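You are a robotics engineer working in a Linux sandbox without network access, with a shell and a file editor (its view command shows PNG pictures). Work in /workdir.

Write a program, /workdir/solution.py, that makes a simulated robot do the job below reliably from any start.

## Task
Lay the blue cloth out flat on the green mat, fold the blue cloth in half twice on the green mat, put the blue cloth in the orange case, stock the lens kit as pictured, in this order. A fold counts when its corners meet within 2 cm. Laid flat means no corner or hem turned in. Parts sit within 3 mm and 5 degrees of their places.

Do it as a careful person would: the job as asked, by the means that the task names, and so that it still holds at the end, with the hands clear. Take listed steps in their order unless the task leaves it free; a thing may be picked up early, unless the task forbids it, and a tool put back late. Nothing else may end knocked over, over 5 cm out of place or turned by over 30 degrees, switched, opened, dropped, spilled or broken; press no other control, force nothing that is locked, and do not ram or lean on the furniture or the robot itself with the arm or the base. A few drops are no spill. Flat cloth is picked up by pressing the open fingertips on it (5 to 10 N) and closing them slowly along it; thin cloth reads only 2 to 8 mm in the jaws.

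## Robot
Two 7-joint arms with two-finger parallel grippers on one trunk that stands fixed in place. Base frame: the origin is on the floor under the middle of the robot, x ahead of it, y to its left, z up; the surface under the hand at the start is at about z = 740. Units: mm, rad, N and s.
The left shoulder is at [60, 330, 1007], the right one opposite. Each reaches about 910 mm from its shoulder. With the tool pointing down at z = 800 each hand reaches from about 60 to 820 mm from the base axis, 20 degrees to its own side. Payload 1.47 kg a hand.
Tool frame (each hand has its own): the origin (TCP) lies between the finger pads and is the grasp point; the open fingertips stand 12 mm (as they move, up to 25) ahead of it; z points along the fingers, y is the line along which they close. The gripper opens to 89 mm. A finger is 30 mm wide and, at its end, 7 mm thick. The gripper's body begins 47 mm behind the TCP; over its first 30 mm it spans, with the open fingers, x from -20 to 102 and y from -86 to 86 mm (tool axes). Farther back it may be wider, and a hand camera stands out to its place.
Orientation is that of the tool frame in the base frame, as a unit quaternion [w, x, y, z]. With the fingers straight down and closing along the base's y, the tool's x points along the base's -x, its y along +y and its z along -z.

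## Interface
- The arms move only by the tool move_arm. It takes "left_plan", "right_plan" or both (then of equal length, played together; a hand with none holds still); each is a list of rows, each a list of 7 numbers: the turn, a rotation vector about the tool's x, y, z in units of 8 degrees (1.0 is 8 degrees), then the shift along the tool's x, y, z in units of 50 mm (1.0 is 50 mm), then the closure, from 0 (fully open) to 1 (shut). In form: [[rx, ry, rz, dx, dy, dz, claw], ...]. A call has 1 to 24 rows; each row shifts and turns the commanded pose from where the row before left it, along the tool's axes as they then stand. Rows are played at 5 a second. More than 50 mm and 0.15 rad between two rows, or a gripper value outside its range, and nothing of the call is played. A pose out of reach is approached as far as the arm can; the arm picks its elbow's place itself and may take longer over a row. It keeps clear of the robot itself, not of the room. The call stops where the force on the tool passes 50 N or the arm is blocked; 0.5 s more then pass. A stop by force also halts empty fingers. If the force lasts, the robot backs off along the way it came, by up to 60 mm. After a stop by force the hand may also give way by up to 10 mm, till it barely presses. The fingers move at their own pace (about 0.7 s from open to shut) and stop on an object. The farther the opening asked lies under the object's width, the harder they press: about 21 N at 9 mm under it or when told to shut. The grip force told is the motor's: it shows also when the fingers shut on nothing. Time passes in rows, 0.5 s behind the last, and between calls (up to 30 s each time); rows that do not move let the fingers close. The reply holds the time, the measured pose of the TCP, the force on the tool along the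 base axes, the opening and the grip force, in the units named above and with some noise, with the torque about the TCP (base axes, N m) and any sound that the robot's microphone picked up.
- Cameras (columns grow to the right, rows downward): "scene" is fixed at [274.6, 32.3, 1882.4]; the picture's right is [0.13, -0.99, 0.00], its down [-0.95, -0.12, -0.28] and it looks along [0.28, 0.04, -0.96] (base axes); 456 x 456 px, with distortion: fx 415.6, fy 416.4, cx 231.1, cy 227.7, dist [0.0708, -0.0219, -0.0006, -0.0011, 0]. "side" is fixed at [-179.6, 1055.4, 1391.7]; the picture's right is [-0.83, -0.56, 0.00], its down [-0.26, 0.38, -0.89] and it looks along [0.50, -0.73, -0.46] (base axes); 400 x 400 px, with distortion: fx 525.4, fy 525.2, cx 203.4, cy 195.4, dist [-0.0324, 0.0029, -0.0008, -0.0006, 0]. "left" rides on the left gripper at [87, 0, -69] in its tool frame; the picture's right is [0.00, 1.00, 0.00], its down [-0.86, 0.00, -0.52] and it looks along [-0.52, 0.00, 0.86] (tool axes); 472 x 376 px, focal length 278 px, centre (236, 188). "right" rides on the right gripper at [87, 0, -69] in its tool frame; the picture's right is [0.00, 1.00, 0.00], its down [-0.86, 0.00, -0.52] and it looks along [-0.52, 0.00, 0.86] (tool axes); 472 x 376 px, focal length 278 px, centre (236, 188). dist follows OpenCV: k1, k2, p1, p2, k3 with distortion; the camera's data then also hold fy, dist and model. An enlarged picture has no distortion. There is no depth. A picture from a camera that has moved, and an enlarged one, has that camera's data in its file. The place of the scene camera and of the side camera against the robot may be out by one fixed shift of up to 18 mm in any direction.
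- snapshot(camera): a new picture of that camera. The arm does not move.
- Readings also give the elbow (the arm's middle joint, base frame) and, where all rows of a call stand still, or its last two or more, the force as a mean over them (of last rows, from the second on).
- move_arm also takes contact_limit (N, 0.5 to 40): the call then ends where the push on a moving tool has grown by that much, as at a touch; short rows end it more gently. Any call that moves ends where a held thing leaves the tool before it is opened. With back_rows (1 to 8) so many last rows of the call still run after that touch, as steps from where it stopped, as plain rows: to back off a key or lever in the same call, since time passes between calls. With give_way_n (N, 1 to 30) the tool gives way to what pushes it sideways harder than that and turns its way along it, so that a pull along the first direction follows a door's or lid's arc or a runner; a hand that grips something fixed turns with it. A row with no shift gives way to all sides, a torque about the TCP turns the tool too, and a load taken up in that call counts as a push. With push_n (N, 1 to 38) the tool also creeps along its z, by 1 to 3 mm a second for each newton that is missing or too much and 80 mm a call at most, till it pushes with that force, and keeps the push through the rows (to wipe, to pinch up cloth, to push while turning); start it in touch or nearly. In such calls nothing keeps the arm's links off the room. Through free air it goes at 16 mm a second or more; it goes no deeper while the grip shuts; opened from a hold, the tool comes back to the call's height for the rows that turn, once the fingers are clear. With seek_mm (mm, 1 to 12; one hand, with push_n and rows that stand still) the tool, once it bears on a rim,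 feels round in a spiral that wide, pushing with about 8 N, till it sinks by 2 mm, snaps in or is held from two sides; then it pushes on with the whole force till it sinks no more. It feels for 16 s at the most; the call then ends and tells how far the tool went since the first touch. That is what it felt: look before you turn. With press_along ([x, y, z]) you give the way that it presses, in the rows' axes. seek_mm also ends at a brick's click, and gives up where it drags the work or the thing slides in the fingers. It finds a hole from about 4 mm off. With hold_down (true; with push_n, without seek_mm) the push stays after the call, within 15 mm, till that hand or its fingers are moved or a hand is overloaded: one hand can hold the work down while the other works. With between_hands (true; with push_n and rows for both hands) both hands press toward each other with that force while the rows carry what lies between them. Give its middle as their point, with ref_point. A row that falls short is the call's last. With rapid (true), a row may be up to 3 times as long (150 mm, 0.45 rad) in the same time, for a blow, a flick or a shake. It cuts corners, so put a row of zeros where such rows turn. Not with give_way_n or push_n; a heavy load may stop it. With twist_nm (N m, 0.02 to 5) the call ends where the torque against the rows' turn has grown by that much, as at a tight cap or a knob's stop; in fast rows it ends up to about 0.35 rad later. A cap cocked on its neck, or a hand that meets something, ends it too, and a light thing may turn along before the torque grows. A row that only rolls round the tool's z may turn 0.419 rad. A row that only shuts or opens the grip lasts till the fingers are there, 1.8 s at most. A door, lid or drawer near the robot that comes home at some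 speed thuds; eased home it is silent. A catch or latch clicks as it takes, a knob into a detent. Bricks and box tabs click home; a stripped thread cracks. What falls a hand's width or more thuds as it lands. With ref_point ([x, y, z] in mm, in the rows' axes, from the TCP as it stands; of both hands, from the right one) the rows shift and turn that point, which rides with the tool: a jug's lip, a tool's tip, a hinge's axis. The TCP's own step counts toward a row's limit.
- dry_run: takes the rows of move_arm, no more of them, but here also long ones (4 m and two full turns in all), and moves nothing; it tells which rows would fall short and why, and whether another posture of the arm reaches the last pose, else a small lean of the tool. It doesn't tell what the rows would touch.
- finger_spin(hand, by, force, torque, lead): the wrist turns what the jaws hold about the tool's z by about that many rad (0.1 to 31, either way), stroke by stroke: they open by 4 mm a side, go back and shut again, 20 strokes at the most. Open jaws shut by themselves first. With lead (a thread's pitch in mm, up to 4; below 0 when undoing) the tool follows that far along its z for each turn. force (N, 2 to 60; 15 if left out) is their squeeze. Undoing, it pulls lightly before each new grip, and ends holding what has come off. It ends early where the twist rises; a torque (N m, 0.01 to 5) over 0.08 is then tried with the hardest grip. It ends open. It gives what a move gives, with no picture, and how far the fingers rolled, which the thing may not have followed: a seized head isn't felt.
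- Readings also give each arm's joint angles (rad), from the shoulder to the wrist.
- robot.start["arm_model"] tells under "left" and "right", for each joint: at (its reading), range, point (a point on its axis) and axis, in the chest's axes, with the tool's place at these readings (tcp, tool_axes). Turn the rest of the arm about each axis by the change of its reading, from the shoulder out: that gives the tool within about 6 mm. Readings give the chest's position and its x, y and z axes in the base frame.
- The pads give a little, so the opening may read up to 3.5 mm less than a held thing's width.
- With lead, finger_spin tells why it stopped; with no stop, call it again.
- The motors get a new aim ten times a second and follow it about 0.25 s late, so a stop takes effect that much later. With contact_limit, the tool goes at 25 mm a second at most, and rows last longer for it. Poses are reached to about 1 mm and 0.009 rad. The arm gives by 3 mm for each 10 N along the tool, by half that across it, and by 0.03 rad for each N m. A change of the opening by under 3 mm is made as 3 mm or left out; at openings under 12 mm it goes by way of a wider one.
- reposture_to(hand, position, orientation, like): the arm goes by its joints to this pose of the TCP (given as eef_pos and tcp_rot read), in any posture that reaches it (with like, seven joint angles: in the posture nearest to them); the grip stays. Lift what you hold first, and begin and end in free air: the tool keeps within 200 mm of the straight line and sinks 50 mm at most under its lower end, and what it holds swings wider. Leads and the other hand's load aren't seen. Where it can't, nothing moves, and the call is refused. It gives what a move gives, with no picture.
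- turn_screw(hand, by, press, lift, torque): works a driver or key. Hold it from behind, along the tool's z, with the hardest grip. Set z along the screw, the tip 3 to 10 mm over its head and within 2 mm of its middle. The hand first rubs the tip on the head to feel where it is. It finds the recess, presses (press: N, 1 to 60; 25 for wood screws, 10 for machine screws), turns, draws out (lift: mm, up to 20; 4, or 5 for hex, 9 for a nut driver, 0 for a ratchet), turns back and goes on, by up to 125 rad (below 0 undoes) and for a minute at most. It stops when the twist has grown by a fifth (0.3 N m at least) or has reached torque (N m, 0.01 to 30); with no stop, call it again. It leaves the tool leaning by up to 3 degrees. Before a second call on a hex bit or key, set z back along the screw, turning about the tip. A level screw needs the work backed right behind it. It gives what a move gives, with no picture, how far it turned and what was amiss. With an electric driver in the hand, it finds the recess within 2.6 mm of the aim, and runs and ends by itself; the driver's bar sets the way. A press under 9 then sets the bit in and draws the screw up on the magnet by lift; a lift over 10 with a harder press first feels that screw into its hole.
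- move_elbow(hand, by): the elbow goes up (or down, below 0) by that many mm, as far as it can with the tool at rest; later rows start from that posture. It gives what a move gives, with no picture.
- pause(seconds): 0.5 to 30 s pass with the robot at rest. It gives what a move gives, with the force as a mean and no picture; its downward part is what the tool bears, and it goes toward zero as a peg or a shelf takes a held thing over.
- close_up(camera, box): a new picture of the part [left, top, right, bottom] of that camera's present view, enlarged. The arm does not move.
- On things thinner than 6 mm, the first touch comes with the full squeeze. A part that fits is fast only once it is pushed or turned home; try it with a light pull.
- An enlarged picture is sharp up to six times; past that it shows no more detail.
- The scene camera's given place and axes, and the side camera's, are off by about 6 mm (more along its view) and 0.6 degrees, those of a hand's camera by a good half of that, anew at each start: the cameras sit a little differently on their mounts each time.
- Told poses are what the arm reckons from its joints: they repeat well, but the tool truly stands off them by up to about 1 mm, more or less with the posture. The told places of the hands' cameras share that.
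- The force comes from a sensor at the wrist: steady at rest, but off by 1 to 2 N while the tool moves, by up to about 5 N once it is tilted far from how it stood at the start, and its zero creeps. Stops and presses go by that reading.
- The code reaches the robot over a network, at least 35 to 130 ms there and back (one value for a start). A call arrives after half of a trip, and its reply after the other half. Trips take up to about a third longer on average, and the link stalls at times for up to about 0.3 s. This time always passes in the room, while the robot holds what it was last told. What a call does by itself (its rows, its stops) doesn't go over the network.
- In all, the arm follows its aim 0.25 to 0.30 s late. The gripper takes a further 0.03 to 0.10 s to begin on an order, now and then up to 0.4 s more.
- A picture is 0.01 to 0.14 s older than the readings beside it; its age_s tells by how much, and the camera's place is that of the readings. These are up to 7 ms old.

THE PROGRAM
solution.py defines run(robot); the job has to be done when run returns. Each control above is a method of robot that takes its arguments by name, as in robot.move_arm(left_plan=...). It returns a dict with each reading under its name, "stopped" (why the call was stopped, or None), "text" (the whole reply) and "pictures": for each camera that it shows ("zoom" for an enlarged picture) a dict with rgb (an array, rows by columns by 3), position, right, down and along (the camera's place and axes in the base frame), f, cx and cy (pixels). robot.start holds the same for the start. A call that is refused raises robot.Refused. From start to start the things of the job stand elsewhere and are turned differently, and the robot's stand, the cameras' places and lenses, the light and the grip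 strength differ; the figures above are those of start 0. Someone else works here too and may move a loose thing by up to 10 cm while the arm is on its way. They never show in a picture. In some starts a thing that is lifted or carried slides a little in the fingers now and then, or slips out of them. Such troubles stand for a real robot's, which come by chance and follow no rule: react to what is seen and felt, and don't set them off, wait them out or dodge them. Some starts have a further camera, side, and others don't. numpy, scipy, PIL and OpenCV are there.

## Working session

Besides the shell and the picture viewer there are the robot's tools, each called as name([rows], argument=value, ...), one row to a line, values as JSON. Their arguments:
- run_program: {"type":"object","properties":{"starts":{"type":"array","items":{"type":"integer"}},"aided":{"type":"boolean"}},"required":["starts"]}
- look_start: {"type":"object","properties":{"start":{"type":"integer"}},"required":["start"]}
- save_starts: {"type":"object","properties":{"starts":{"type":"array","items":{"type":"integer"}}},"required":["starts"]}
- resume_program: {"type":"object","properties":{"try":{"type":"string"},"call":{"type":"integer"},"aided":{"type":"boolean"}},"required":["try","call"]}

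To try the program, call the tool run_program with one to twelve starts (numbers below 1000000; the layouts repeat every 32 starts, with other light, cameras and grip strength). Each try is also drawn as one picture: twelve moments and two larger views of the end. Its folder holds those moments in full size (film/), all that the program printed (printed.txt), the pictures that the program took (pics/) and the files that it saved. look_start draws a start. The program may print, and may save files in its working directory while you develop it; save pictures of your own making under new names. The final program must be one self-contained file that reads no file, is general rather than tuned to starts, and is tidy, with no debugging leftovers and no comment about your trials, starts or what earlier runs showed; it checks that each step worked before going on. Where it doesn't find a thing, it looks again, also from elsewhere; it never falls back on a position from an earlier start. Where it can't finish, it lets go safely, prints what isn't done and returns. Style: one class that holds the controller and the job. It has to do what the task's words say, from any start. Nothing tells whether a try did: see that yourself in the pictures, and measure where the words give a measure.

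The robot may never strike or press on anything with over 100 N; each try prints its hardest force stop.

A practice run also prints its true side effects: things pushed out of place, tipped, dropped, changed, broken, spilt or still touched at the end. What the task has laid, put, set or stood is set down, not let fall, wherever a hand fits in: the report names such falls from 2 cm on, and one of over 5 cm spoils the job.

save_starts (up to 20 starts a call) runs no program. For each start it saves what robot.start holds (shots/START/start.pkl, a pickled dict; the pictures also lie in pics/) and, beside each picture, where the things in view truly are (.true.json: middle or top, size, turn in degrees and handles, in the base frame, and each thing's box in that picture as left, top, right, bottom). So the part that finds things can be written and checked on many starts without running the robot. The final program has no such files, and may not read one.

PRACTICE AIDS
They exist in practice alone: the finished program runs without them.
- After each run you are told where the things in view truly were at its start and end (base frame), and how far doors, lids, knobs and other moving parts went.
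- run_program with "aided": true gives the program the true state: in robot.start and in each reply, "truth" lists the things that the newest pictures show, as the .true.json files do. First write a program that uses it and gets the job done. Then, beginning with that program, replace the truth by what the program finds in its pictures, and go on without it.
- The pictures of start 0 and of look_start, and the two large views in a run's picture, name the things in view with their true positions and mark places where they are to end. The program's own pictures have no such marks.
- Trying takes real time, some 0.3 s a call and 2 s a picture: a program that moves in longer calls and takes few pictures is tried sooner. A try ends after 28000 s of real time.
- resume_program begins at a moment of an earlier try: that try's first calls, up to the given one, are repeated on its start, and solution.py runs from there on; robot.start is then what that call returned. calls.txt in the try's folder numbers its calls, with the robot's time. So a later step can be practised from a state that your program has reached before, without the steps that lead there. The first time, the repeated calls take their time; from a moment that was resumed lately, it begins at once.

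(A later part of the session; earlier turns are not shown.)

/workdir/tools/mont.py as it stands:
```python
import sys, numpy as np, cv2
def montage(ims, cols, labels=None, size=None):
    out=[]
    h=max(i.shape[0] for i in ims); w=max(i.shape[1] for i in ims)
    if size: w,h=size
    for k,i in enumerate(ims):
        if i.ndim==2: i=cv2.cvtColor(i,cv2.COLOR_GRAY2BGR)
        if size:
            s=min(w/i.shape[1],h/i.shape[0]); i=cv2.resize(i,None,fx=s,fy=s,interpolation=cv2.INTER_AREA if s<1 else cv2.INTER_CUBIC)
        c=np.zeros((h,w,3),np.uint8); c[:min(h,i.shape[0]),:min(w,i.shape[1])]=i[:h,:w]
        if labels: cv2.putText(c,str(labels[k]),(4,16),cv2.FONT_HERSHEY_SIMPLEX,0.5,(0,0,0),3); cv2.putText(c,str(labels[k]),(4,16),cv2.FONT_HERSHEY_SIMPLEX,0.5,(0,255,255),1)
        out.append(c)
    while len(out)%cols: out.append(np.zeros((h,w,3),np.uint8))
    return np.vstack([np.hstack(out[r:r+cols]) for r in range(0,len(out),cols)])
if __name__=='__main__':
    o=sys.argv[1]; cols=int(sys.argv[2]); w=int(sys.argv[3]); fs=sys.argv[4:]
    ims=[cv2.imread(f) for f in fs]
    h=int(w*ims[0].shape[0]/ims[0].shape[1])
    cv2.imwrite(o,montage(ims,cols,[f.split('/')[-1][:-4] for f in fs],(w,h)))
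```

View /workdir/view/sc0.png

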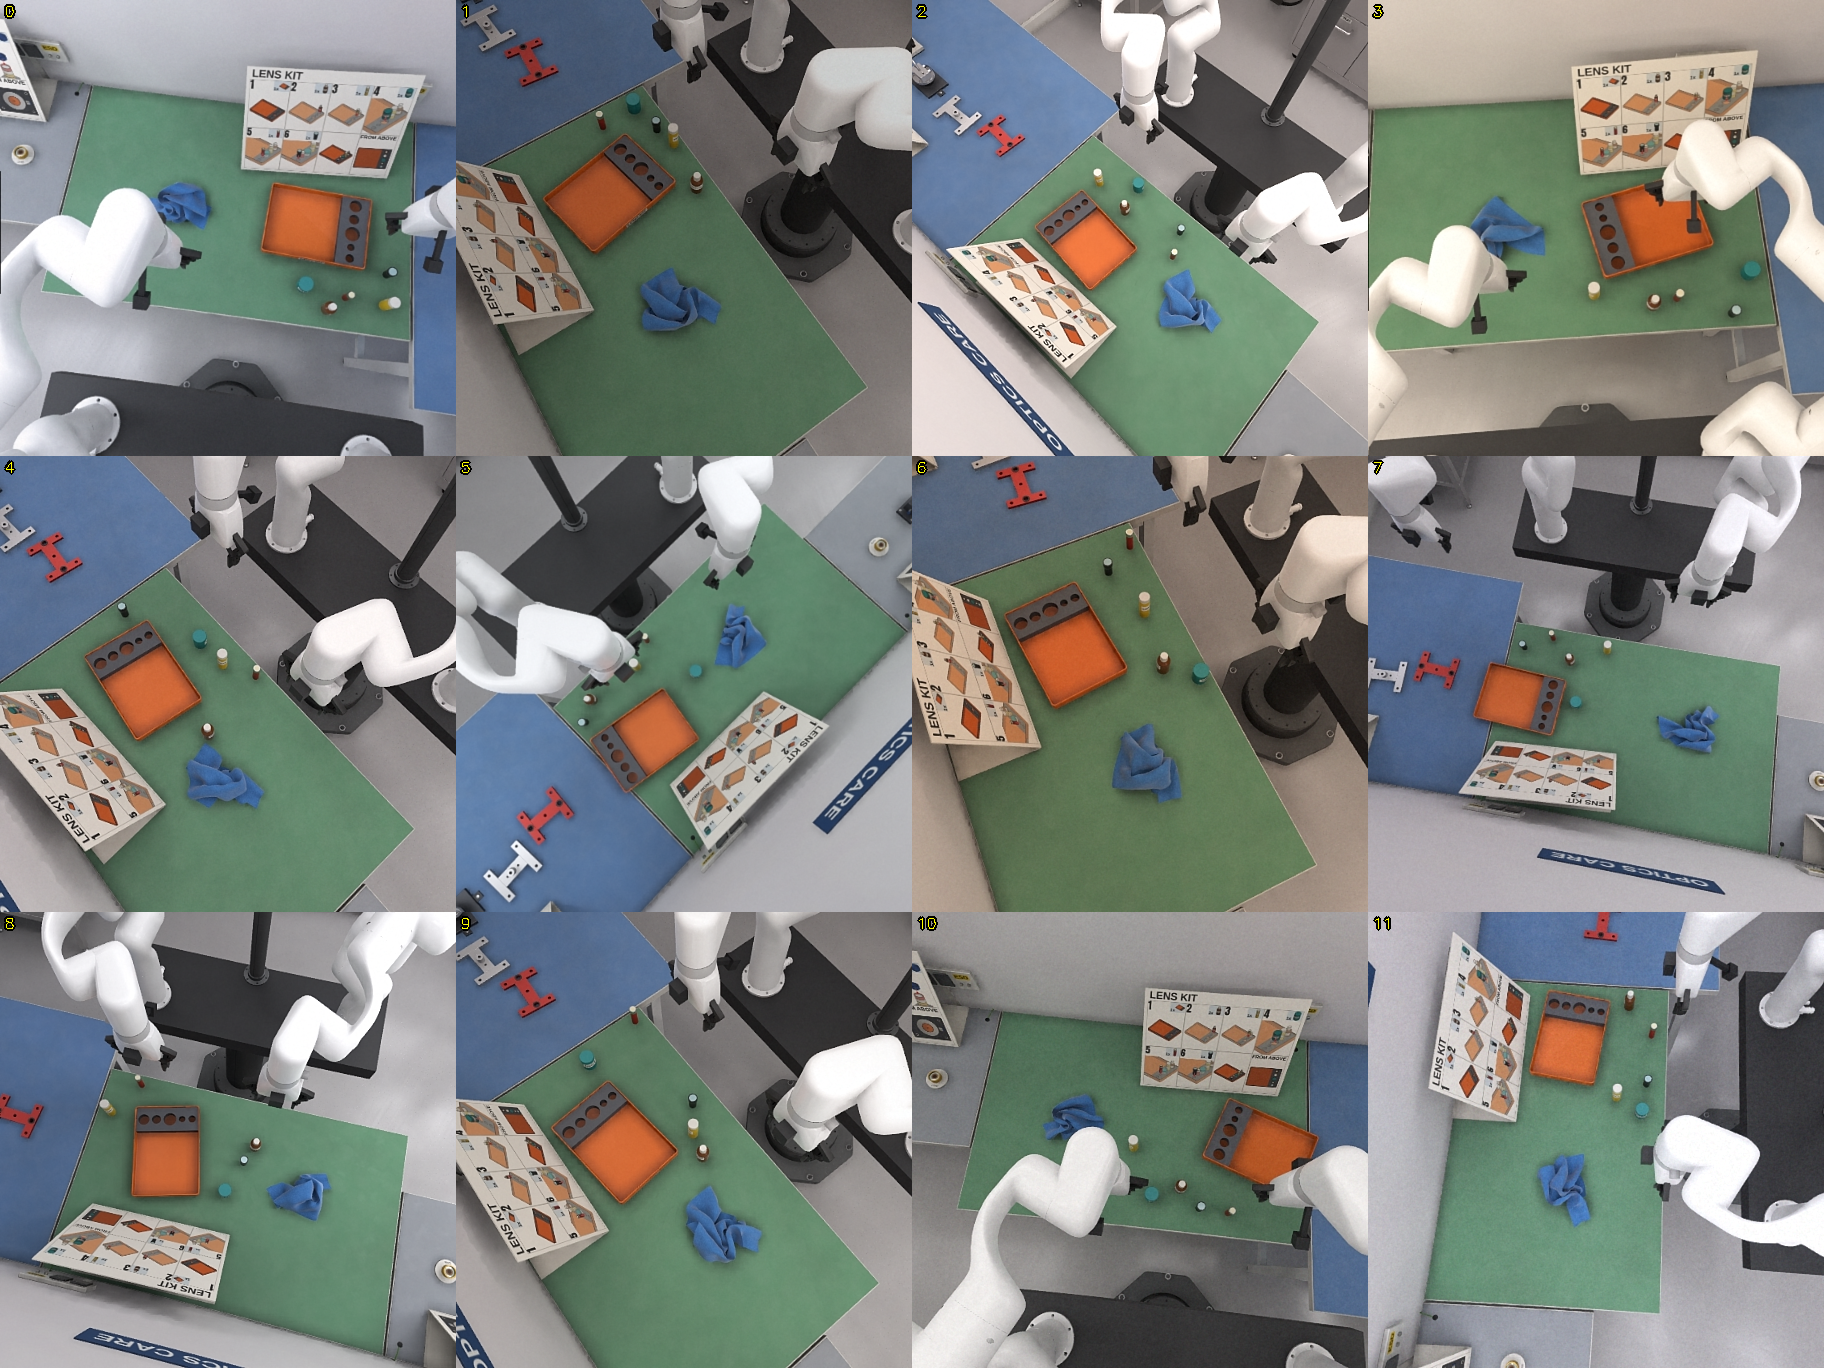

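View /workdir/view/sc1.png

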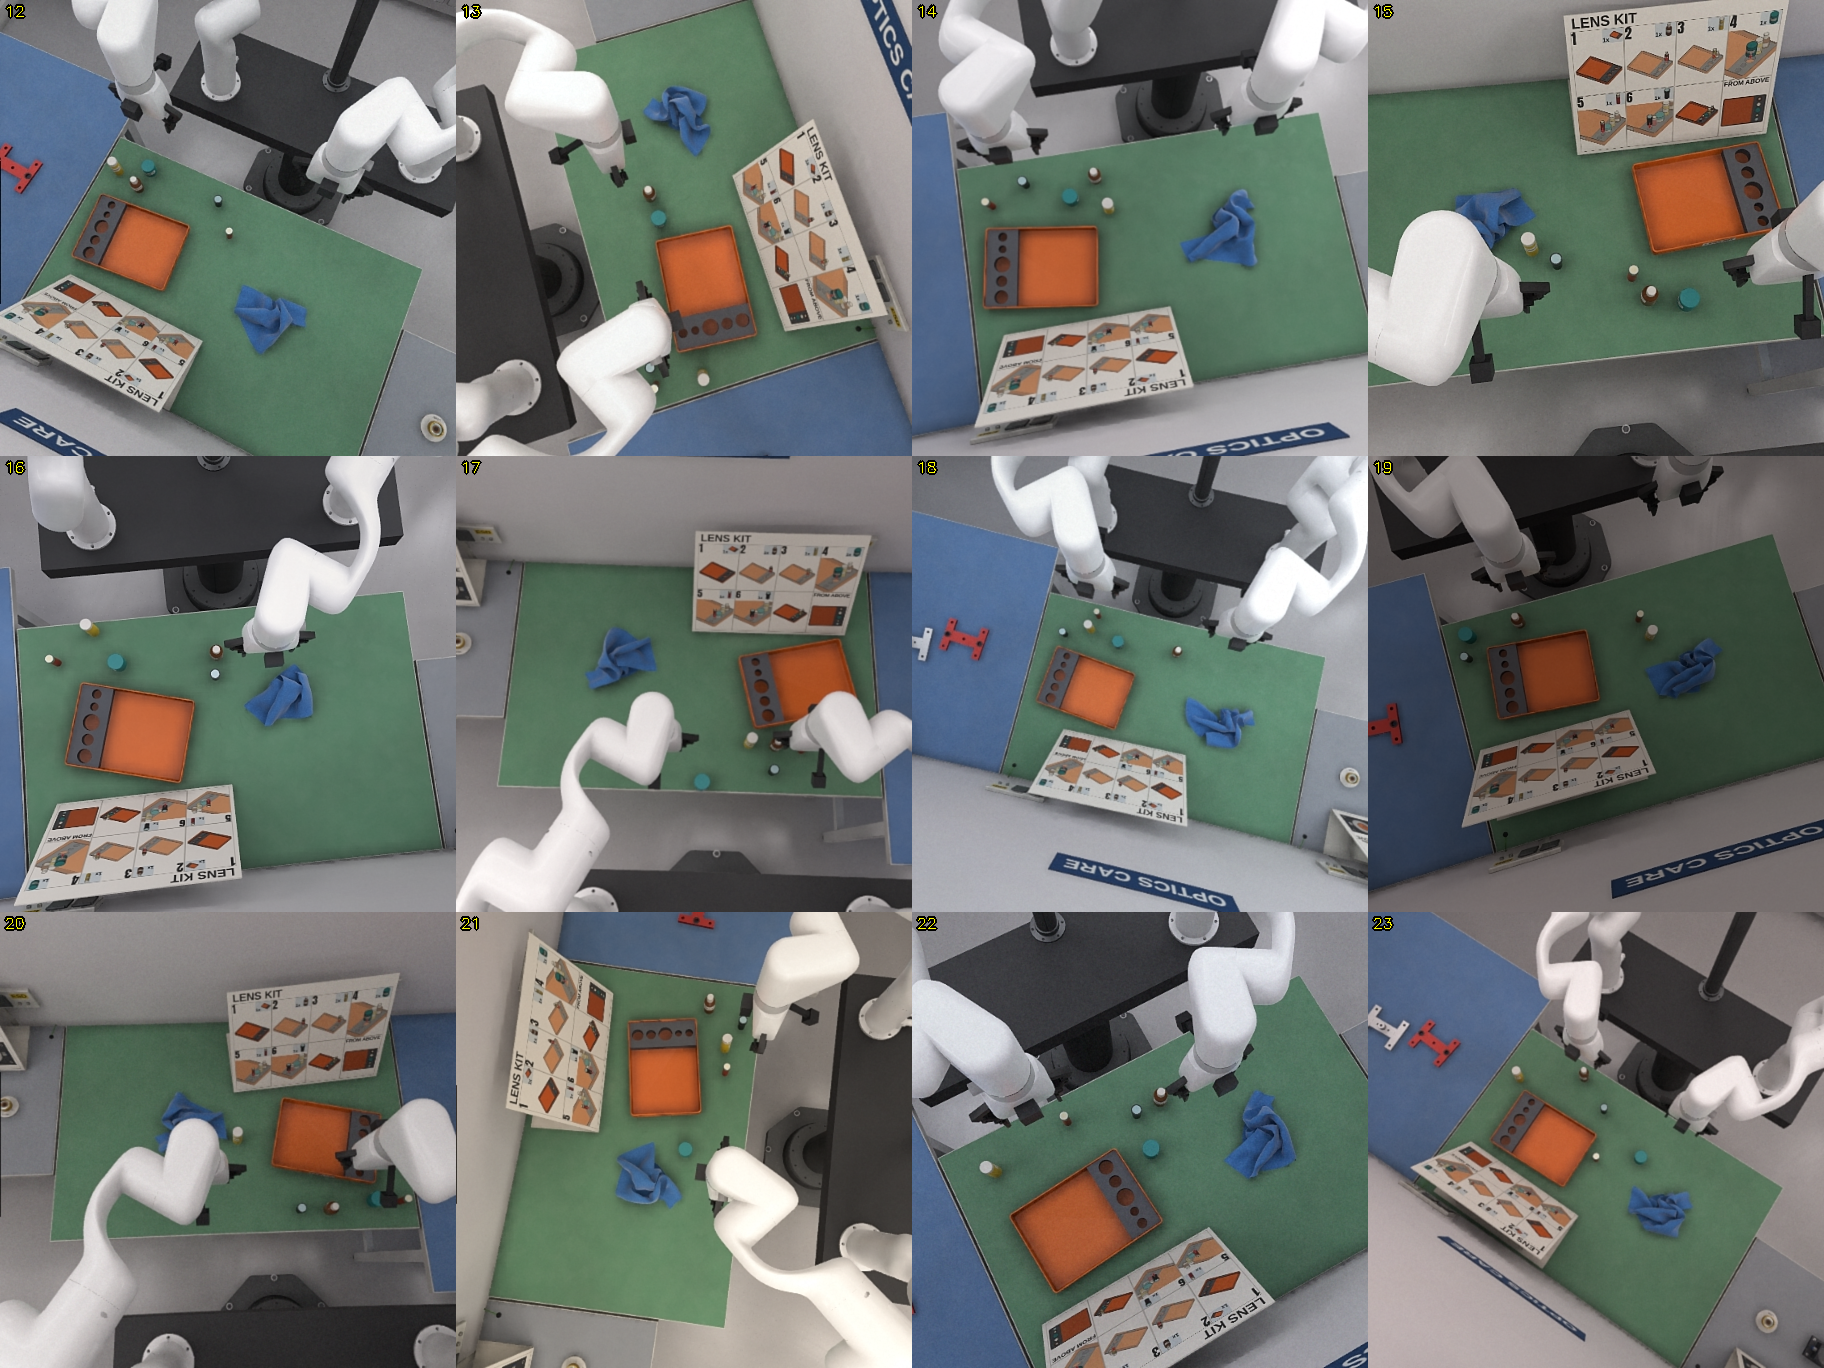

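View /workdir/view/sc2.png

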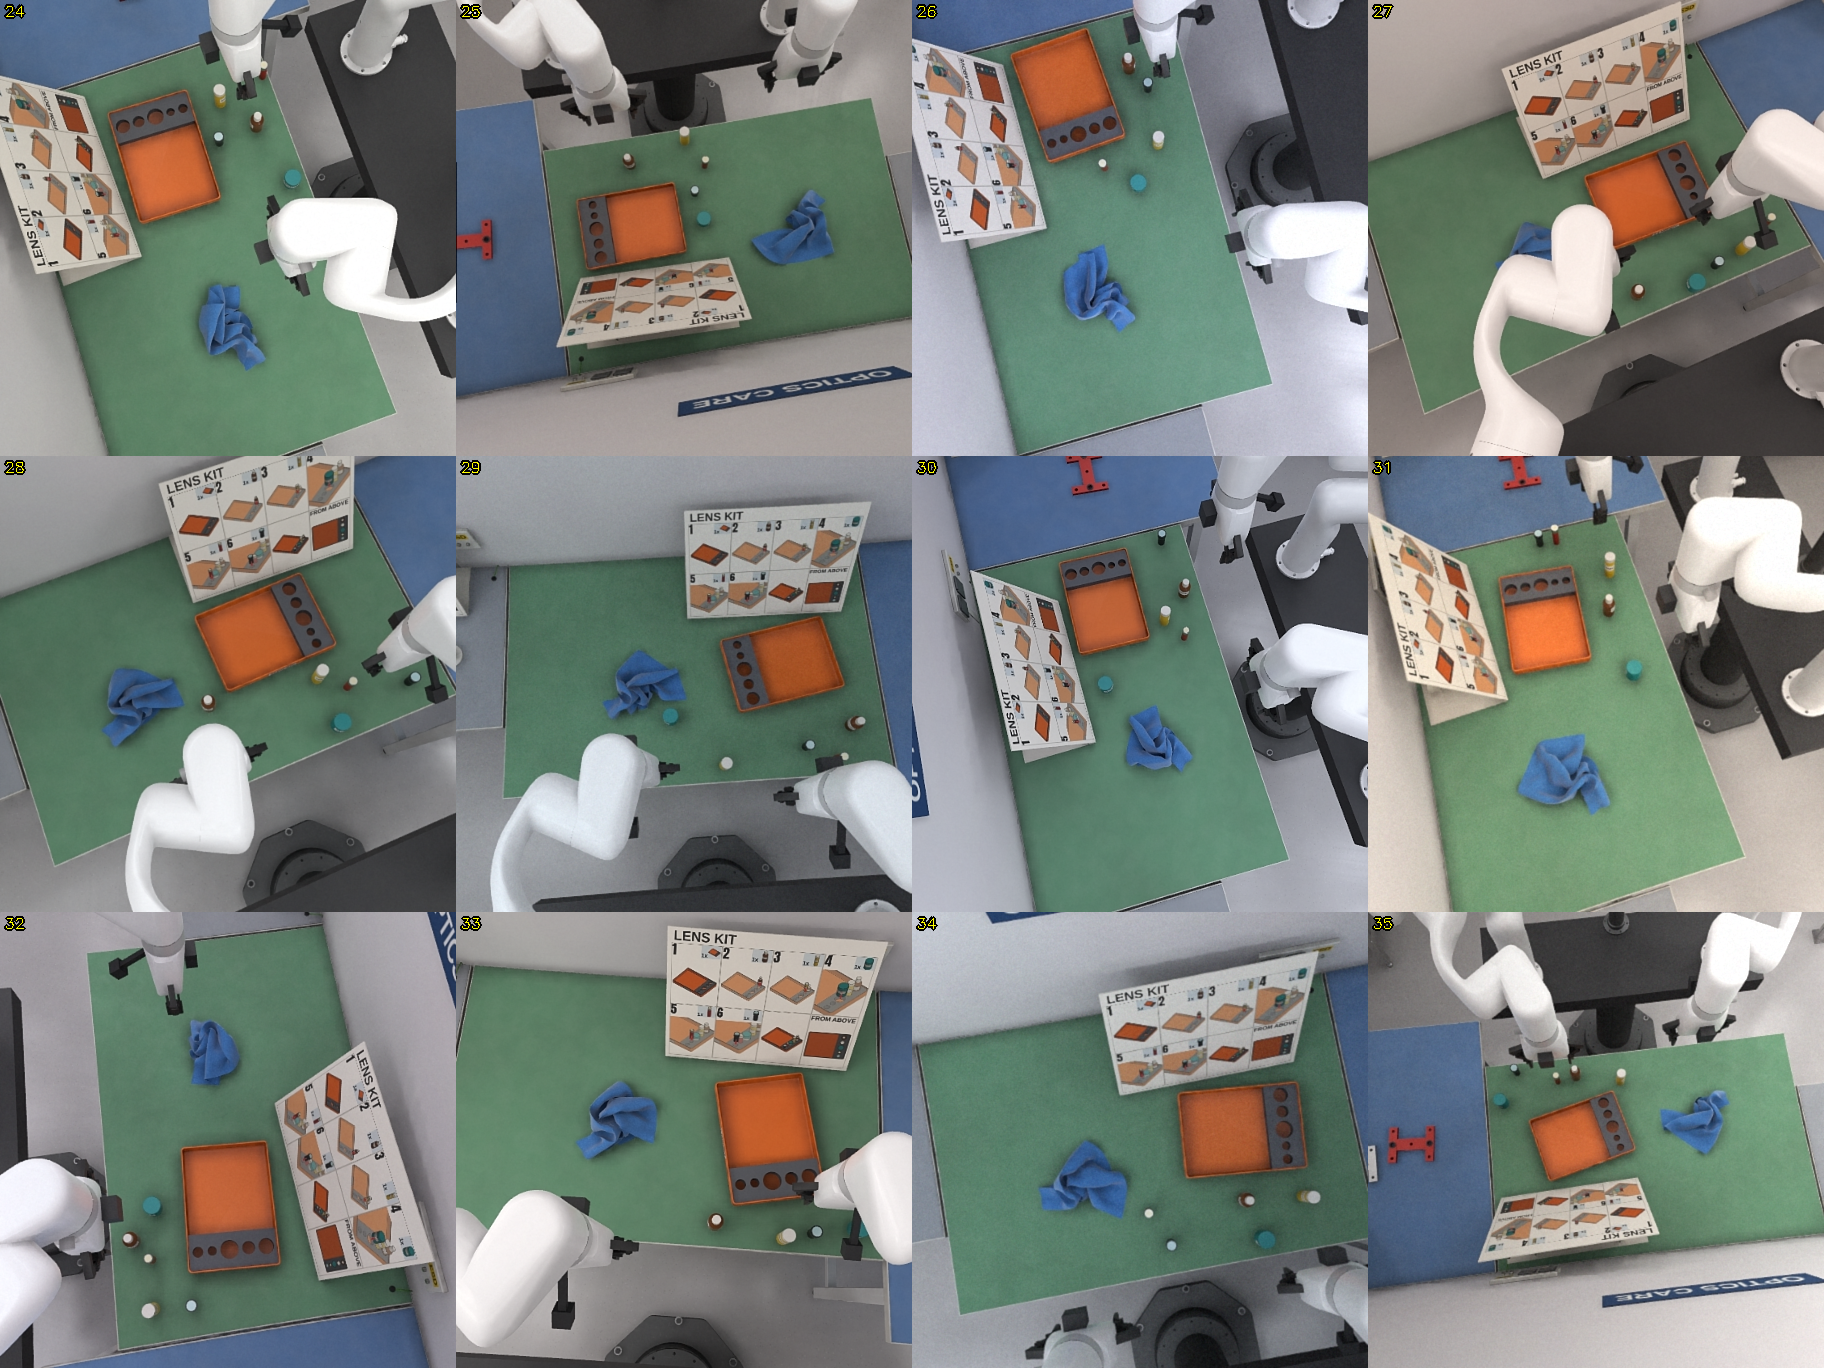

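```bash
cd /workdir; python3 - <<'E'
import pickle, json, numpy as np
for s in range(36):
    T={}
    st=pickle.load(open(f'shots/{s}/start.pkl','rb'))
    for c in st['pictures']:
        for t in json.load(open(f'shots/{s}/pics/000_{c}.true.json'))['things']: T[t['name']]=t
    g=lambda n:[int(x) for x in T[n].get('centre',T[n].get('top'))[:2]] if n in T else None
    print(s,len(st['pictures']),'mat',g('green mat'),int(T['green mat']['yaw']),int(T['green mat']['top'][2]),'cl',g('blue cloth'),'case',g('lens kit case'),int(T['lens kit case']['yaw']),'lf',g('leaflet'),[g(n) for n in ['lens fluid bottle','swab tube','tissue pot','pen torch','pocket microscope']],'cam',st['pictures']['scene']['position'].astype(int).tolist(),int(st['pictures']['scene']['f']))
E
```

```text
0 4 mat [675, 55] 90 740 cl [642, 220] case [629, -170] -93 lf [883, -145] [[407, -216], [437, -364], [460, -151], [444, -263], [520, -369]] cam [274, 32, 1882] 415
1 4 mat [725, 55] 90 740 cl [667, 159] case [652, -183] -169 lf None [[456, -77], [435, -222], [466, -377], [570, -372], [450, -284]] cam [791, 376, 1904] 491
2 4 mat [725, 55] 90 740 cl [650, 222] case [705, -169] -95 lf None [[546, -146], [529, -282], [451, -170], [557, 79], [477, 42]] cam [868, 209, 1931] 375
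3 4 mat [675, 5] 90 740 cl [603, 183] case [620, -196] 104 lf [871, -247] [[422, -195], [456, -56], [485, -434], [434, -254], [389, -382]] cam [147, -48, 2208] 603
4 4 mat [725, 5] 90 740 cl [691, 106] case [673, -241] -97 lf None [[636, -12], [482, -136], [485, -227], [436, -50], [591, -435]] cam [786, 238, 1925] 461
5 4 mat [625, 5] 90 740 cl [560, 102] case [588, -344] -99 lf None [[379, -378], [401, -202], [550, -80], [362, -118], [414, -442]] cam [658, -208, 1925] 367
6 4 mat [725, 5] 90 740 cl [643, 160] case [703, -202] -85 lf None [[510, -47], [488, -206], [439, 11], [438, -407], [523, -356]] cam [766, 393, 1877] 502
7 4 mat [775, 105] 90 740 cl [741, 313] case [738, -301] 86 lf None [[572, -157], [508, -32], [720, -107], [496, -235], [548, -332]] cam [908, 3, 2037] 366
8 4 mat [675, 105] 90 740 cl [614, 302] case [584, -131] -166 lf None [[507, 131], [502, -338], [665, 73], [391, -272], [564, 107]] cam [814, 122, 1949] 392
9 4 mat [725, 5] 90 740 cl [635, 169] case [701, -185] -84 lf None [[544, -12], [525, -76], [625, -418], [444, -449], [474, -143]] cam [787, 242, 1924] 460
10 4 mat [675, 155] 90 740 cl [644, 365] case [619, -192] 70 lf None [[477, 29], [584, 174], [447, 108], [422, -111], [427, -30]] cam [269, 116, 1873] 397
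11 4 mat [725, 105] 90 740 cl [685, 277] case [710, -193] -97 lf None [[534, -318], [557, -11], [480, 35], [458, -221], [467, -59]] cam [585, 384, 1909] 398
12 4 mat [675, -45] 90 740 cl [658, 107] case [636, -338] -86 lf None [[482, -402], [460, -481], [419, -396], [501, -93], [426, -164]] cam [748, 50, 1947] 420
13 4 mat [625, 5] 90 740 cl [644, 225] case [570, -241] -95 lf [825, -192] [[505, 29], [501, -441], [509, -41], [385, -429], [388, -383]] cam [519, -286, 1909] 451
14 4 mat [675, -195] 90 740 cl [627, -12] case [649, -498] -98 lf None [[440, -330], [527, -308], [486, -400], [471, -605], [428, -512]] cam [768, -275, 1945] 469
15 4 mat [675, 105] 90 740 cl [653, 268] case [663, -195] -85 lf None [[464, -44], [590, 180], [449, -120], [511, -17], [553, 131]] cam [235, 92, 1866] 560
16 4 mat [625, -45] 90 740 cl [537, 112] case [592, -271] -105 lf None [[421, -45], [332, -345], [420, -290], [402, -439], [475, -54]] cam [639, -45, 1994] 504
17 4 mat [675, 105] 90 740 cl [697, 307] case [647, -175] 102 lf None [[479, -114], [482, -46], [376, 76], [469, -182], [411, -105]] cam [183, 116, 2223] 569
18 4 mat [675, 55] 90 740 cl [661, 251] case [650, -229] -97 lf None [[462, 41], [451, -264], [476, -160], [399, -249], [488, -347]] cam [686, -23, 1951] 349
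19 4 mat [725, 105] 90 740 cl [717, 255] case [620, -141] -95 lf None [[458, -169], [595, 173], [460, -313], [540, 156], [520, -330]] cam [816, -31, 1942] 431
20 4 mat [675, 155] 90 740 cl [656, 285] case [601, -108] -102 lf [871, -56] [[411, -100], [615, 140], [431, -221], [427, -290], [413, -20]] cam [285, 164, 1888] 421
21 4 mat [725, 105] 90 740 cl [667, 235] case [670, -95] -79 lf None [[565, -297], [502, -181], [576, 136], [492, -107], [463, -255]] cam [554, 284, 1928] 412
22 4 mat [625, 5] 90 740 cl [613, 204] case [593, -244] 95 lf None [[427, 34], [399, -380], [524, -44], [371, -183], [431, -32]] cam [701, -165, 1937] 512
23 4 mat [675, 55] 90 740 cl [633, 264] case [649, -179] -89 lf None [[403, -188], [527, -363], [532, 115], [612, -1], [464, -70]] cam [828, 157, 2290] 484
24 4 mat [625, 5] 90 740 cl [605, 192] case [614, -239] -92 lf None [[379, -240], [442, -325], [346, -82], [322, -355], [478, -231]] cam [572, 141, 1945] 504
25 4 mat [675, 55] 90 740 cl [700, 262] case [619, -210] -89 lf None [[438, -189], [395, -22], [636, -7], [477, 24], [554, -19]] cam [811, -77, 1934] 419
26 4 mat [725, 55] 90 740 cl [760, 227] case [705, -263] 95 lf None [[542, -297], [522, -94], [595, -9], [665, -72], [510, -235]] cam [628, 149, 1948] 478
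27 4 mat [625, 5] 90 740 cl [551, 151] case [576, -176] -92 lf None [[361, -43], [361, -321], [328, -178], [397, -402], [352, -246]] cam [232, 107, 1880] 474
28 4 mat [725, 55] 90 740 cl [668, 263] case [714, -80] -89 lf None [[602, 108], [564, -150], [446, -151], [518, -207], [475, -344]] cam [369, 137, 1896] 501
29 4 mat [725, 55] 90 740 cl [661, 196] case [701, -182] 100 lf None [[529, -345], [448, -12], [577, 117], [447, -296], [481, -222]] cam [378, 86, 1906] 452
30 4 mat [675, -45] 90 740 cl [599, 83] case [639, -347] -91 lf None [[410, -316], [487, -248], [693, -106], [446, -187], [428, -489]] cam [675, 175, 1931] 438
31 4 mat [675, 155] 90 740 cl [684, 369] case [639, -52] -95 lf None [[468, -31], [431, -144], [460, 159], [545, -286], [591, -293]] cam [669, 567, 1869] 475
32 4 mat [675, 55] 90 740 cl [641, 220] case [629, -170] -93 lf None [[407, -216], [437, -364], [460, -150], [444, -263], [521, -369]] cam [597, -339, 1875] 490
33 4 mat [725, 55] 90 740 cl [667, 159] case [652, -183] -169 lf None [[456, -77], [435, -222], [466, -377], [570, -372], [450, -284]] cam [326, -39, 1886] 524
34 4 mat [725, 55] 90 740 cl [650, 222] case [705, -169] -95 lf None [[546, -146], [529, -282], [451, -170], [557, 79], [477, 42]] cam [629, 73, 1952] 508
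35 4 mat [675, 5] 90 740 cl [603, 183] case [620, -196] 104 lf [871, -247] [[422, -195], [456, -56], [485, -434], [434, -254], [389, -382]] cam [856, -164, 1922] 378
```

```bash
cd /workdir; cat > tools/base.py <<'E'
import time, pickle, json
import numpy as np, cv2
from scipy.spatial.transform import Rotation as Rot

def quat2R(q): return Rot.from_quat([q[1],q[2],q[3],q[0]]).as_matrix()
def R2quat(R):
    q=Rot.from_matrix(R).as_quat(); return [q[3],q[0],q[1],q[2]]
DOWN=np.array([[-1.,0,0],[0,1,0],[0,0,-1]])
def down(yaw=0,pitch=0,roll=0):
    return Rot.from_euler('z',yaw,degrees=True).as_matrix()@Rot.from_euler('y',pitch,degrees=True).as_matrix()@Rot.from_euler('x',roll,degrees=True).as_matrix()@DOWN
class B:
    def __init__(s,robot):
        s.r=robot; s.last=robot.start; s.n=0
        s.claw={h:(0. if s.last[h+'_width']>80 else 1. if s.last[h+'_width']<10 else 1-s.last[h+'_width']/89) for h in('left','right')}
    def pos(s,h): return np.array(s.last[h+'_eef_pos'],float)
    def rot(s,h): return quat2R(s.last[h+'_tcp_rot'])
    def call(s,name,**k):
        t=time.time(); r=getattr(s.r,name)(**k)
        if 'left_eef_pos' in r: s.last=r
        s.n+=1
        s.dt=time.time()-t
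        return r
    def keep(s,name,r):
        pickle.dump({k:v for k,v in r.items()},open(name+'.pkl','wb'))
    def rows(s,p,R,p1,R1,claw,n):
        out=[]; rv=Rot.from_matrix(R.T@R1).as_rotvec()/n; d=(p1-p)/n
        for i in range(n):
            out.append([*(rv/np.radians(8)),*(R.T@d/50),claw]); R=R@Rot.from_rotvec(rv).as_matrix()
        return [[float(x) for x in r] for r in out]
    def go(s,step=45,**k):
        """left=[(p,R,claw),...]"""
        W={h:k.pop(h) for h in('left','right') if h in k}
        W={h:([w] if isinstance(w,tuple) else w) for h,w in W.items()}
        cur={h:(s.pos(h),s.rot(h)) for h in W}; plans={h:[] for h in W}
        for i in range(len(next(iter(W.values())))):
            tg={}; n=1
            for h in W:
                w=W[h][i]; p=cur[h][0] if w[0] is None else np.array(w[0],float); R=cur[h][1] if w[1] is None else w[1]
                if len(w)>2: s.claw[h]=w[2]
                tg[h]=(p,R); n=max(n,int(np.ceil(np.linalg.norm(p-cur[h][0])/step)),int(np.ceil(Rot.from_matrix(cur[h][1].T@R).magnitude()/.14)))
            for h in W: plans[h]+=s.rows(*cur[h],*tg[h],s.claw[h],n); cur[h]=tg[h]
        N=len(next(iter(plans.values())))
        for i in range(0,N,24):
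            r=s.call('move_arm',**{h+'_plan':plans[h][i:i+24] for h in W},**k)
            if r['stopped']: break
        print('go %d rows t=%.1f real=%.1f'%(N,r['time'],s.dt),r['stopped'],*[(h,np.round(s.pos(h)-cur[h][0],1).tolist(),round(np.degrees(Rot.from_matrix(cur[h][1].T@s.rot(h)).magnitude()),1),r[h+'_contact_force'],r[h+'_width']) for h in W],list(r.get('pictures',{})))
        return r
    def cloth(s,r=None):
        r=r or s.last
        t=r['truth']; t=t['things'] if isinstance(t,dict) else t
        return [x for x in t if x['name']=='blue cloth'][0]
E
cat > exp.py <<'E'
def run(robot):
    b=B(robot)
    print(robot.start.keys()); print(robot.start['truth']); print([a for a in dir(robot) if not a.startswith('_')])
    r=b.go(left=([450,350,1100],down()),right=([450,-450,1100],down()))
    print(r['text']); print(r.keys())
    r=b.call('close_up',camera='scene',box=[235,55,435,190]); print(r['text'],b.dt,r.keys()); print({k:(v.shape if k=='rgb' else v) for k,v in r['pictures']['zoom'].items()})
    r=b.call('close_up',camera='scene',box=[130,160,230,260]); print(b.dt)
    r=b.call('close_up',camera='scene',box=[255,175,405,325]); print(b.dt)
    r=b.call('snapshot',camera='scene'); print(r['text'],b.dt)
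    r=b.go(left=([560,220,1000],down()),right=([560,-170,1000],down(0,-30)))
    r=b.call('close_up',camera='right',box=[0,0,472,376]); print(b.dt,r['pictures']['zoom']['rgb'].shape)
    r=b.call('close_up',camera='left',box=[136,88,336,288]); print(b.dt,r['pictures']['zoom']['rgb'].shape)
    r=b.go(right=([620,-170,1000],down(0,20)))
    r=b.call('close_up',camera='right',box=[0,0,472,376]); print(b.dt,r['pictures']['zoom']['rgb'].shape)
    r=b.call('pause',seconds=2); print(r['text'],b.dt)
    r=b.call('dry_run',right_plan=[[0,0,0,-8,0,0,0]]); print(r['text'],b.dt,r.keys())
E
cat tools/base.py exp.py > solution.py
```

```text
(no output)
```

run_program(starts=[0], aided=true)

```text
start 0: the program ran to its end; ended at 10 s after 12 calls; force stops 0; side effects: none; picture: runs/003_start0/film.png
truly, at the start (base frame, mm): blue cloth middle [642.0, 220.0, 762.0], its own corners [[654.0, 307.0, 742.0], [592.0, 231.0, 741.0], [580.0, 141.0, 741.0], [684.0, 220.0, 741.0]], 19% lying open; green mat top [675.0, 55.0, 740.0], turned 90.0 degrees; orange case top [632.0, -132.0, 744.0], turned 87.0 degrees; lens kit case middle [629.0, -170.0, 754.0], turned -93.0 degrees; lens fluid bottle middle [407.0, -216.0, 778.0], turned -12.0 degrees; swab tube middle [437.0, -364.0, 781.0], turned 64.0 degrees; tissue pot middle [460.0, -151.0, 763.0], turned -72.0 degrees; pen torch middle [444.0, -263.0, 772.0], turned -169.0 degrees; pocket microscope middle [520.0, -369.0, 764.0], turned -96.0 degrees; leaflet middle [883.0, -145.0, 873.0], turned -87.0 degrees; guide frame middle [585.0, -670.0, 745.0], turned -94.0 degrees
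truly, at the end (base frame, mm): blue cloth middle [642.0, 220.0, 762.0], its own corners [[654.0, 307.0, 742.0], [592.0, 231.0, 741.0], [580.0, 141.0, 741.0], [684.0, 220.0, 741.0]], 19% lying open; green mat top [675.0, 55.0, 740.0], turned 90.0 degrees; orange case top [632.0, -132.0, 744.0], turned 87.0 degrees; lens kit case middle [629.0, -170.0, 754.0], turned -93.0 degrees; lens fluid bottle middle [407.0, -216.0, 778.0], turned -12.0 degrees; swab tube middle [437.0, -364.0, 781.0], turned 64.0 degrees; tissue pot middle [460.0, -151.0, 763.0], turned -72.0 degrees; pen torch middle [444.0, -263.0, 772.0], turned -169.0 degrees; pocket microscope middle [520.0, -369.0, 764.0], turned -96.0 degrees; leaflet middle [883.0, -145.0, 873.0], turned -87.0 degrees
ition: [-0.1, -0.1, 1007.2]
chest axes: [[1.0, -0.0001, 0.0], [0.0001, 1.0, 0.0], [0.0, 0.0, 1.0]]
dict_keys(['stopped', 'text', 'time', 'left_eef_pos', 'left_tcp_rot', 'left_contact_force', 'left_torque', 'left_width', 'left_grasp_force', 'left_joint angles', 'left_elbow', 'right_eef_pos', 'right_tcp_rot', 'right_contact_force', 'right_torque', 'right_width', 'right_grasp_force', 'right_joint angles', 'right_elbow', "left joints allow a turn about the tool's z of", "right joints allow a turn about the tool's z of", 'chest position', 'chest axes', 'truth', 'pictures'])
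2.31 times; it has an f, cx and cy of its own 0.605924129486084 dict_keys(['stopped', 'text', '2.31 times; it has an f, cx and cy of its own', 'truth', 'pictures'])
{'position': array([ 274.6,   32.3, 1882.4]), 'right': array([ 0.1275, -0.9918,  0.    ]), 'down': array([-0.9524, -0.1224, -0.2793]), 'along': array([ 0.2771,  0.0356, -0.9602]), 'f': 961.3, 'cx': -9.1, 'cy': 467.7, 'age_s': 0.086, 'rgb': (456, 456, 3)}
0.5354835987091064
0.5344624519348145
taken 0.6731147766113281
go 8 rows t=4.5 real=1.1 None ('left', [0.8, -0.9, 0.9], np.float64(0.0), [0.1, 0.1, 0.0], 88.7) ('right', [0.8, 0.8, 0.7], np.float64(0.4), [-0.3, 0.0, -0.1], 88.7) []
0.5708556175231934 (376, 472, 3)
0.4201211929321289 (376, 472, 3)
go 7 rows t=6.8 real=0.9 None ('right', [-0.4, -0.7, 1.1], np.float64(0.6), [0.0, -0.8, 0.3], 88.7) []
0.4479713439941406 (376, 472, 3)
time: 9.5
left_eef_pos: [560.3, 219.5, 1000.3]
left_tcp_rot: [0.0, 0.0, 1.0, 0.0]
left_contact_force: [0.0, 0.1, 0.1]
left_mean force: [0.09, 0.01, 0.14]
left_torque: [-0.01, 0.0, -0.01]
left_width: 88.7
left_grasp_force: 0.1
left_joint angles: [0.621, 0.134, -0.429, 1.798, 0.059, 1.223, -2.969]
left_elbow: [143.1, 297.0, 1291.0]
right_eef_pos: [619.6, -170.0, 1000.0]
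right_tcp_rot: [-0.172, -0.002, 0.985, 0.001]
right_contact_force: [-0.3, 0.0, -0.1]
right_mean force: [-0.19, -0.12, -0.22]
right_torque: [0.01, -0.02, 0.01]
right_width: 88.7
right_grasp_force: 0.0
right_joint angles: [3.053, -0.991, -2.115, 0.661, -0.637, 2.04, -2.618]
right_elbow: [323.0, -308.9, 1145.0]
chest position: [-0.1, -0.1, 1007.2]
chest axes: [[1.0, 0.0, 0.0], [0.0, 1.0, 0.0], [0.0, 0.0, 1.0]] 1.0037851333618164
right hand would fall short: row 1 (row 1: joint 1 at its end (1 is at the shoulder); short by 396.0 mm and 0.0 rad; no clear posture reaches the last pose from here) 0.4409778118133545 dict_keys(['stopped', 'text', 'right hand would fall short', 'truth', 'pictures'])
```

```bash
cd /workdir; ls -R runs/003_start0; cat runs/003_start0/calls.txt; head -c 5000 runs/003_start0/printed.txt; python3 tools/mont.py view/a.png 3 600 runs/003_start0/pics/*.png
```

```text
runs/003_start0:
calls.txt
film
film.png
pics
printed.txt
solution.py

runs/003_start0/film:
00_0s.png
01_0s.png
02_2s.png
03_2s.png
04_2s.png
05_2s.png
06_9s.png
07_9s.png
08_9s.png
09_9s.png
10_10s.png
11_10s.png

runs/003_start0/pics:
000_left.json
000_left.png
000_right.json
000_right.png
000_scene.json
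000_scene.png
000_side.json
000_side.png
002_zoom.json
002_zoom.png
003_zoom.json
003_zoom.png
004_zoom.json
004_zoom.png
005_scene.json
005_scene.png
007_zoom.json
007_zoom.png
008_zoom.json
008_zoom.png
010_zoom.json
010_zoom.png
1 1.9 s move_arm
2 2.0 s close_up
3 2.1 s close_up
4 2.2 s close_up
5 2.3 s snapshot
6 4.5 s move_arm
7 4.6 s close_up
8 4.7 s close_up
9 6.8 s move_arm
10 6.9 s close_up
11 9.5 s pause
12 9.6 s dry_run
dict_keys(['stopped', 'text', 'time', 'left_eef_pos', 'left_tcp_rot', 'left_contact_force', 'left_torque', 'left_width', 'left_grasp_force', 'left_joint angles', 'left_elbow', 'right_eef_pos', 'right_tcp_rot', 'right_contact_force', 'right_torque', 'right_width', 'right_grasp_force', 'right_joint angles', 'right_elbow', 'chest position', 'chest axes', 'truth', 'pictures', 'arm_model'])
[{'name': 'blue cloth', 'centre': [642.0, 220.0, 762.0], 'corners': [[580.0, 141.0, 741.0], [690.0, 157.0, 757.0], [654.0, 307.0, 742.0], [602.0, 305.0, 750.0]], 'top_z': 797.0, 'own_corners': [[654.0, 307.0, 742.0], [592.0, 231.0, 741.0], [580.0, 141.0, 741.0], [684.0, 220.0, 741.0]], 'lies_open': 0.19}, {'name': 'green mat', 'top': [675.0, 55.0, 740.0], 'size': [960.0, 620.0], 'yaw': 90.0}, {'name': 'orange case', 'top': [632.0, -132.0, 744.0], 'size': [196.0, 192.0], 'yaw': 87.0}, {'name': 'lens kit case', 'centre': [629.0, -170.0, 754.0], 'size': [280.0, 200.0, 28.0], 'yaw': -93.0, 'tilt': 0, 'foot_top_z': [740.0, 768.0]}, {'name': 'lens fluid bottle', 'centre': [407.0, -216.0, 778.0], 'size': [32.0, 32.0, 76.0], 'yaw': -12.0, 'tilt': 0, 'foot_top_z': [740.0, 816.0]}, {'name': 'swab tube', 'centre': [437.0, -364.0, 781.0], 'size': [27.0, 27.0, 82.0], 'yaw': 64.0, 'tilt': 0, 'foot_top_z': [740.0, 822.0]}, {'name': 'tissue pot', 'centre': [460.0, -151.0, 763.0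], 'size': [39.0, 39.0, 46.0], 'yaw': -72.0, 'tilt': 0, 'foot_top_z': [740.0, 786.0]}, {'name': 'pen torch', 'centre': [444.0, -263.0, 772.0], 'size': [19.0, 19.0, 64.0], 'yaw': -169.0, 'tilt': 0, 'foot_top_z': [740.0, 804.0]}, {'name': 'pocket microscope', 'centre': [520.0, -369.0, 764.0], 'size': [25.0, 25.0, 48.0], 'yaw': -96.0, 'tilt': 0, 'foot_top_z': [740.0, 788.0]}, {'name': 'leaflet', 'centre': [883.0, -145.0, 873.0], 'size': [420.0, 193.0, 265.0], 'yaw': -87.0, 'tilt': 0, 'foot_top_z': [740.0, 1005.0]}, {'name': 'guide frame', 'centre': [585.0, -670.0, 745.0], 'size': [134.0, 110.0, 10.0], 'yaw': -94.0, 'tilt': 0, 'foot_top_z': [740.0, 750.0]}]
['Refused', 'start']
go 5 rows t=1.9 real=0.9 None ('left', [0.0, 0.5, 0.3], np.float64(0.0), [0.1, -0.1, 0.0], 88.7) ('right', [-0.3, -0.6, 0.2], np.float64(0.2), [-0.3, -0.1, 0.1], 88.7) []
time: 1.9
left_eef_pos: [450.0, 350.5, 1100.3]
left_tcp_rot: [0.0, 0.0, 1.0, 0.0]
left_contact_force: [0.1, -0.1, 0.0]
left_torque: [0.01, 0.01, -0.01]
left_width: 88.7
left_grasp_force: 0.0
left_joint angles: [0.543, -0.337, -0.485, 1.955, -0.155, 1.489, -3.047]
left_elbow: [27.1, 378.0, 1299.0]
right_eef_pos: [449.7, -450.6, 1100.2]
right_tcp_rot: [0.0, -0.001, 1.0, -0.001]
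right_contact_force: [-0.3, -0.1, 0.1]
right_torque: [0.01, -0.03, 0.01]
right_width: 88.7
right_grasp_force: 0.1
right_joint angles: [1.292, -0.803, -1.025, 1.852, -0.674, 1.738, -2.834]
right_elbow: [50.0, -526.9, 1230.0]
left joints allow a turn about the tool's z of: [0.0, -6.283]
right joints allow a turn about the tool's z of: [6.283, -0.698]
chest position: [-0.1, -0.1, 1007.2]
chest axes: [[1.0, -0.0001, 0.0], [0.0001, 1.0, 0.0], [0.0, 0.0, 1.0]]
dict_keys(['stopped', 'text', 'time', 'left_eef_pos', 'left_tcp_rot', 'left_contact_force', 'left_torque', 'left_width', 'left_grasp_force', 'left_joint angles', 'left_elbow', 'right_eef_pos', 'right_tcp_rot', 'right_contact_force', 'right_torque', 'right_width', 'right_grasp_force', 'right_joint angles', 'right_elbow', "left joints allow a turn about the tool's z of", "right joints allow a turn about the tool's z of", 'chest position', 'chest axes', 'truth', 'pictures'])
2.31 times; it has an f, cx and cy of its own 0.605924129486084 dict_keys(['stopped', 'text', '2.31 times; it has an f, cx and cy of its own', 'truth', 'pictures'])
{'position': array([ 274.6,   32.3, 1882.4]), 'right': array([ 0.1275, -0.9918,  0.    ]), 'down': array([-0.9524, -0.1224, -0.2793]), 'along': array([ 0.2771,  0.0356, -0.9602]), 'f': 961.3, 'cx': -9.1, 'cy': 467.7, 'age_s': 0.086, 'rgb': (456, 456, 3)}
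0.5354835987091064
0.5344624519348145
taken 0.6731147766113281
go 8 rows t=4.5 real=1.1 None ('left', [0.8, -0.9, 0.9], np.float64(0.0), [0.1, 0.1, 0.0], 88.7) ('right', [0.8, 0.8, 0.7], np.float64(0.4), [-0.3, 0.0, -0.1], 88.7) []
0.5708556175231934 (376, 472, 3)
0.4201211929321289 (376, 472, 3)
go 7 rows t=6.8 real=0.9 None ('right', [-0.4, -0.7, 1.1], np.float64(0.6), [0.0, -0.8, 0.3], 88.7) []
0.4479713439941406 (376, 472, 3)
time: 9.5
left_eef_pos: [560.3, 219.5, 1000.3]
left_tcp_rot: [0.0, 0.0, 1.0, 0.0]
left_contact_force: [0.0, 0.1, 0.1]
left_mean force: [0.09, 0.01, 0.14]
left_torque: [-0.01, 0.0, -0.01]
left_width: 88.7
left_grasp_force: 0.1
left_joint angles: [0.621, 0.134, -0.429, 1.798, 0.059, 1.223, -2.969]
left_elbow: [143.1, 297.0, 1291.0]
right_eef_pos: [619.6, -170.0, 1000.0]
right_tcp_rot: [-0.172, -0.002, 0.985, 0.001]
right_contact_force: [-0.3, 0.0, -0.1]
right_mean force: [-0.19, -0.12, -0.22]
right_torque: [0.01, -0.02, 0.01]
right_width: 88.7
right_grasp_force: 0.0
right_joint angles: [3.053, -0.991, -2.11
```

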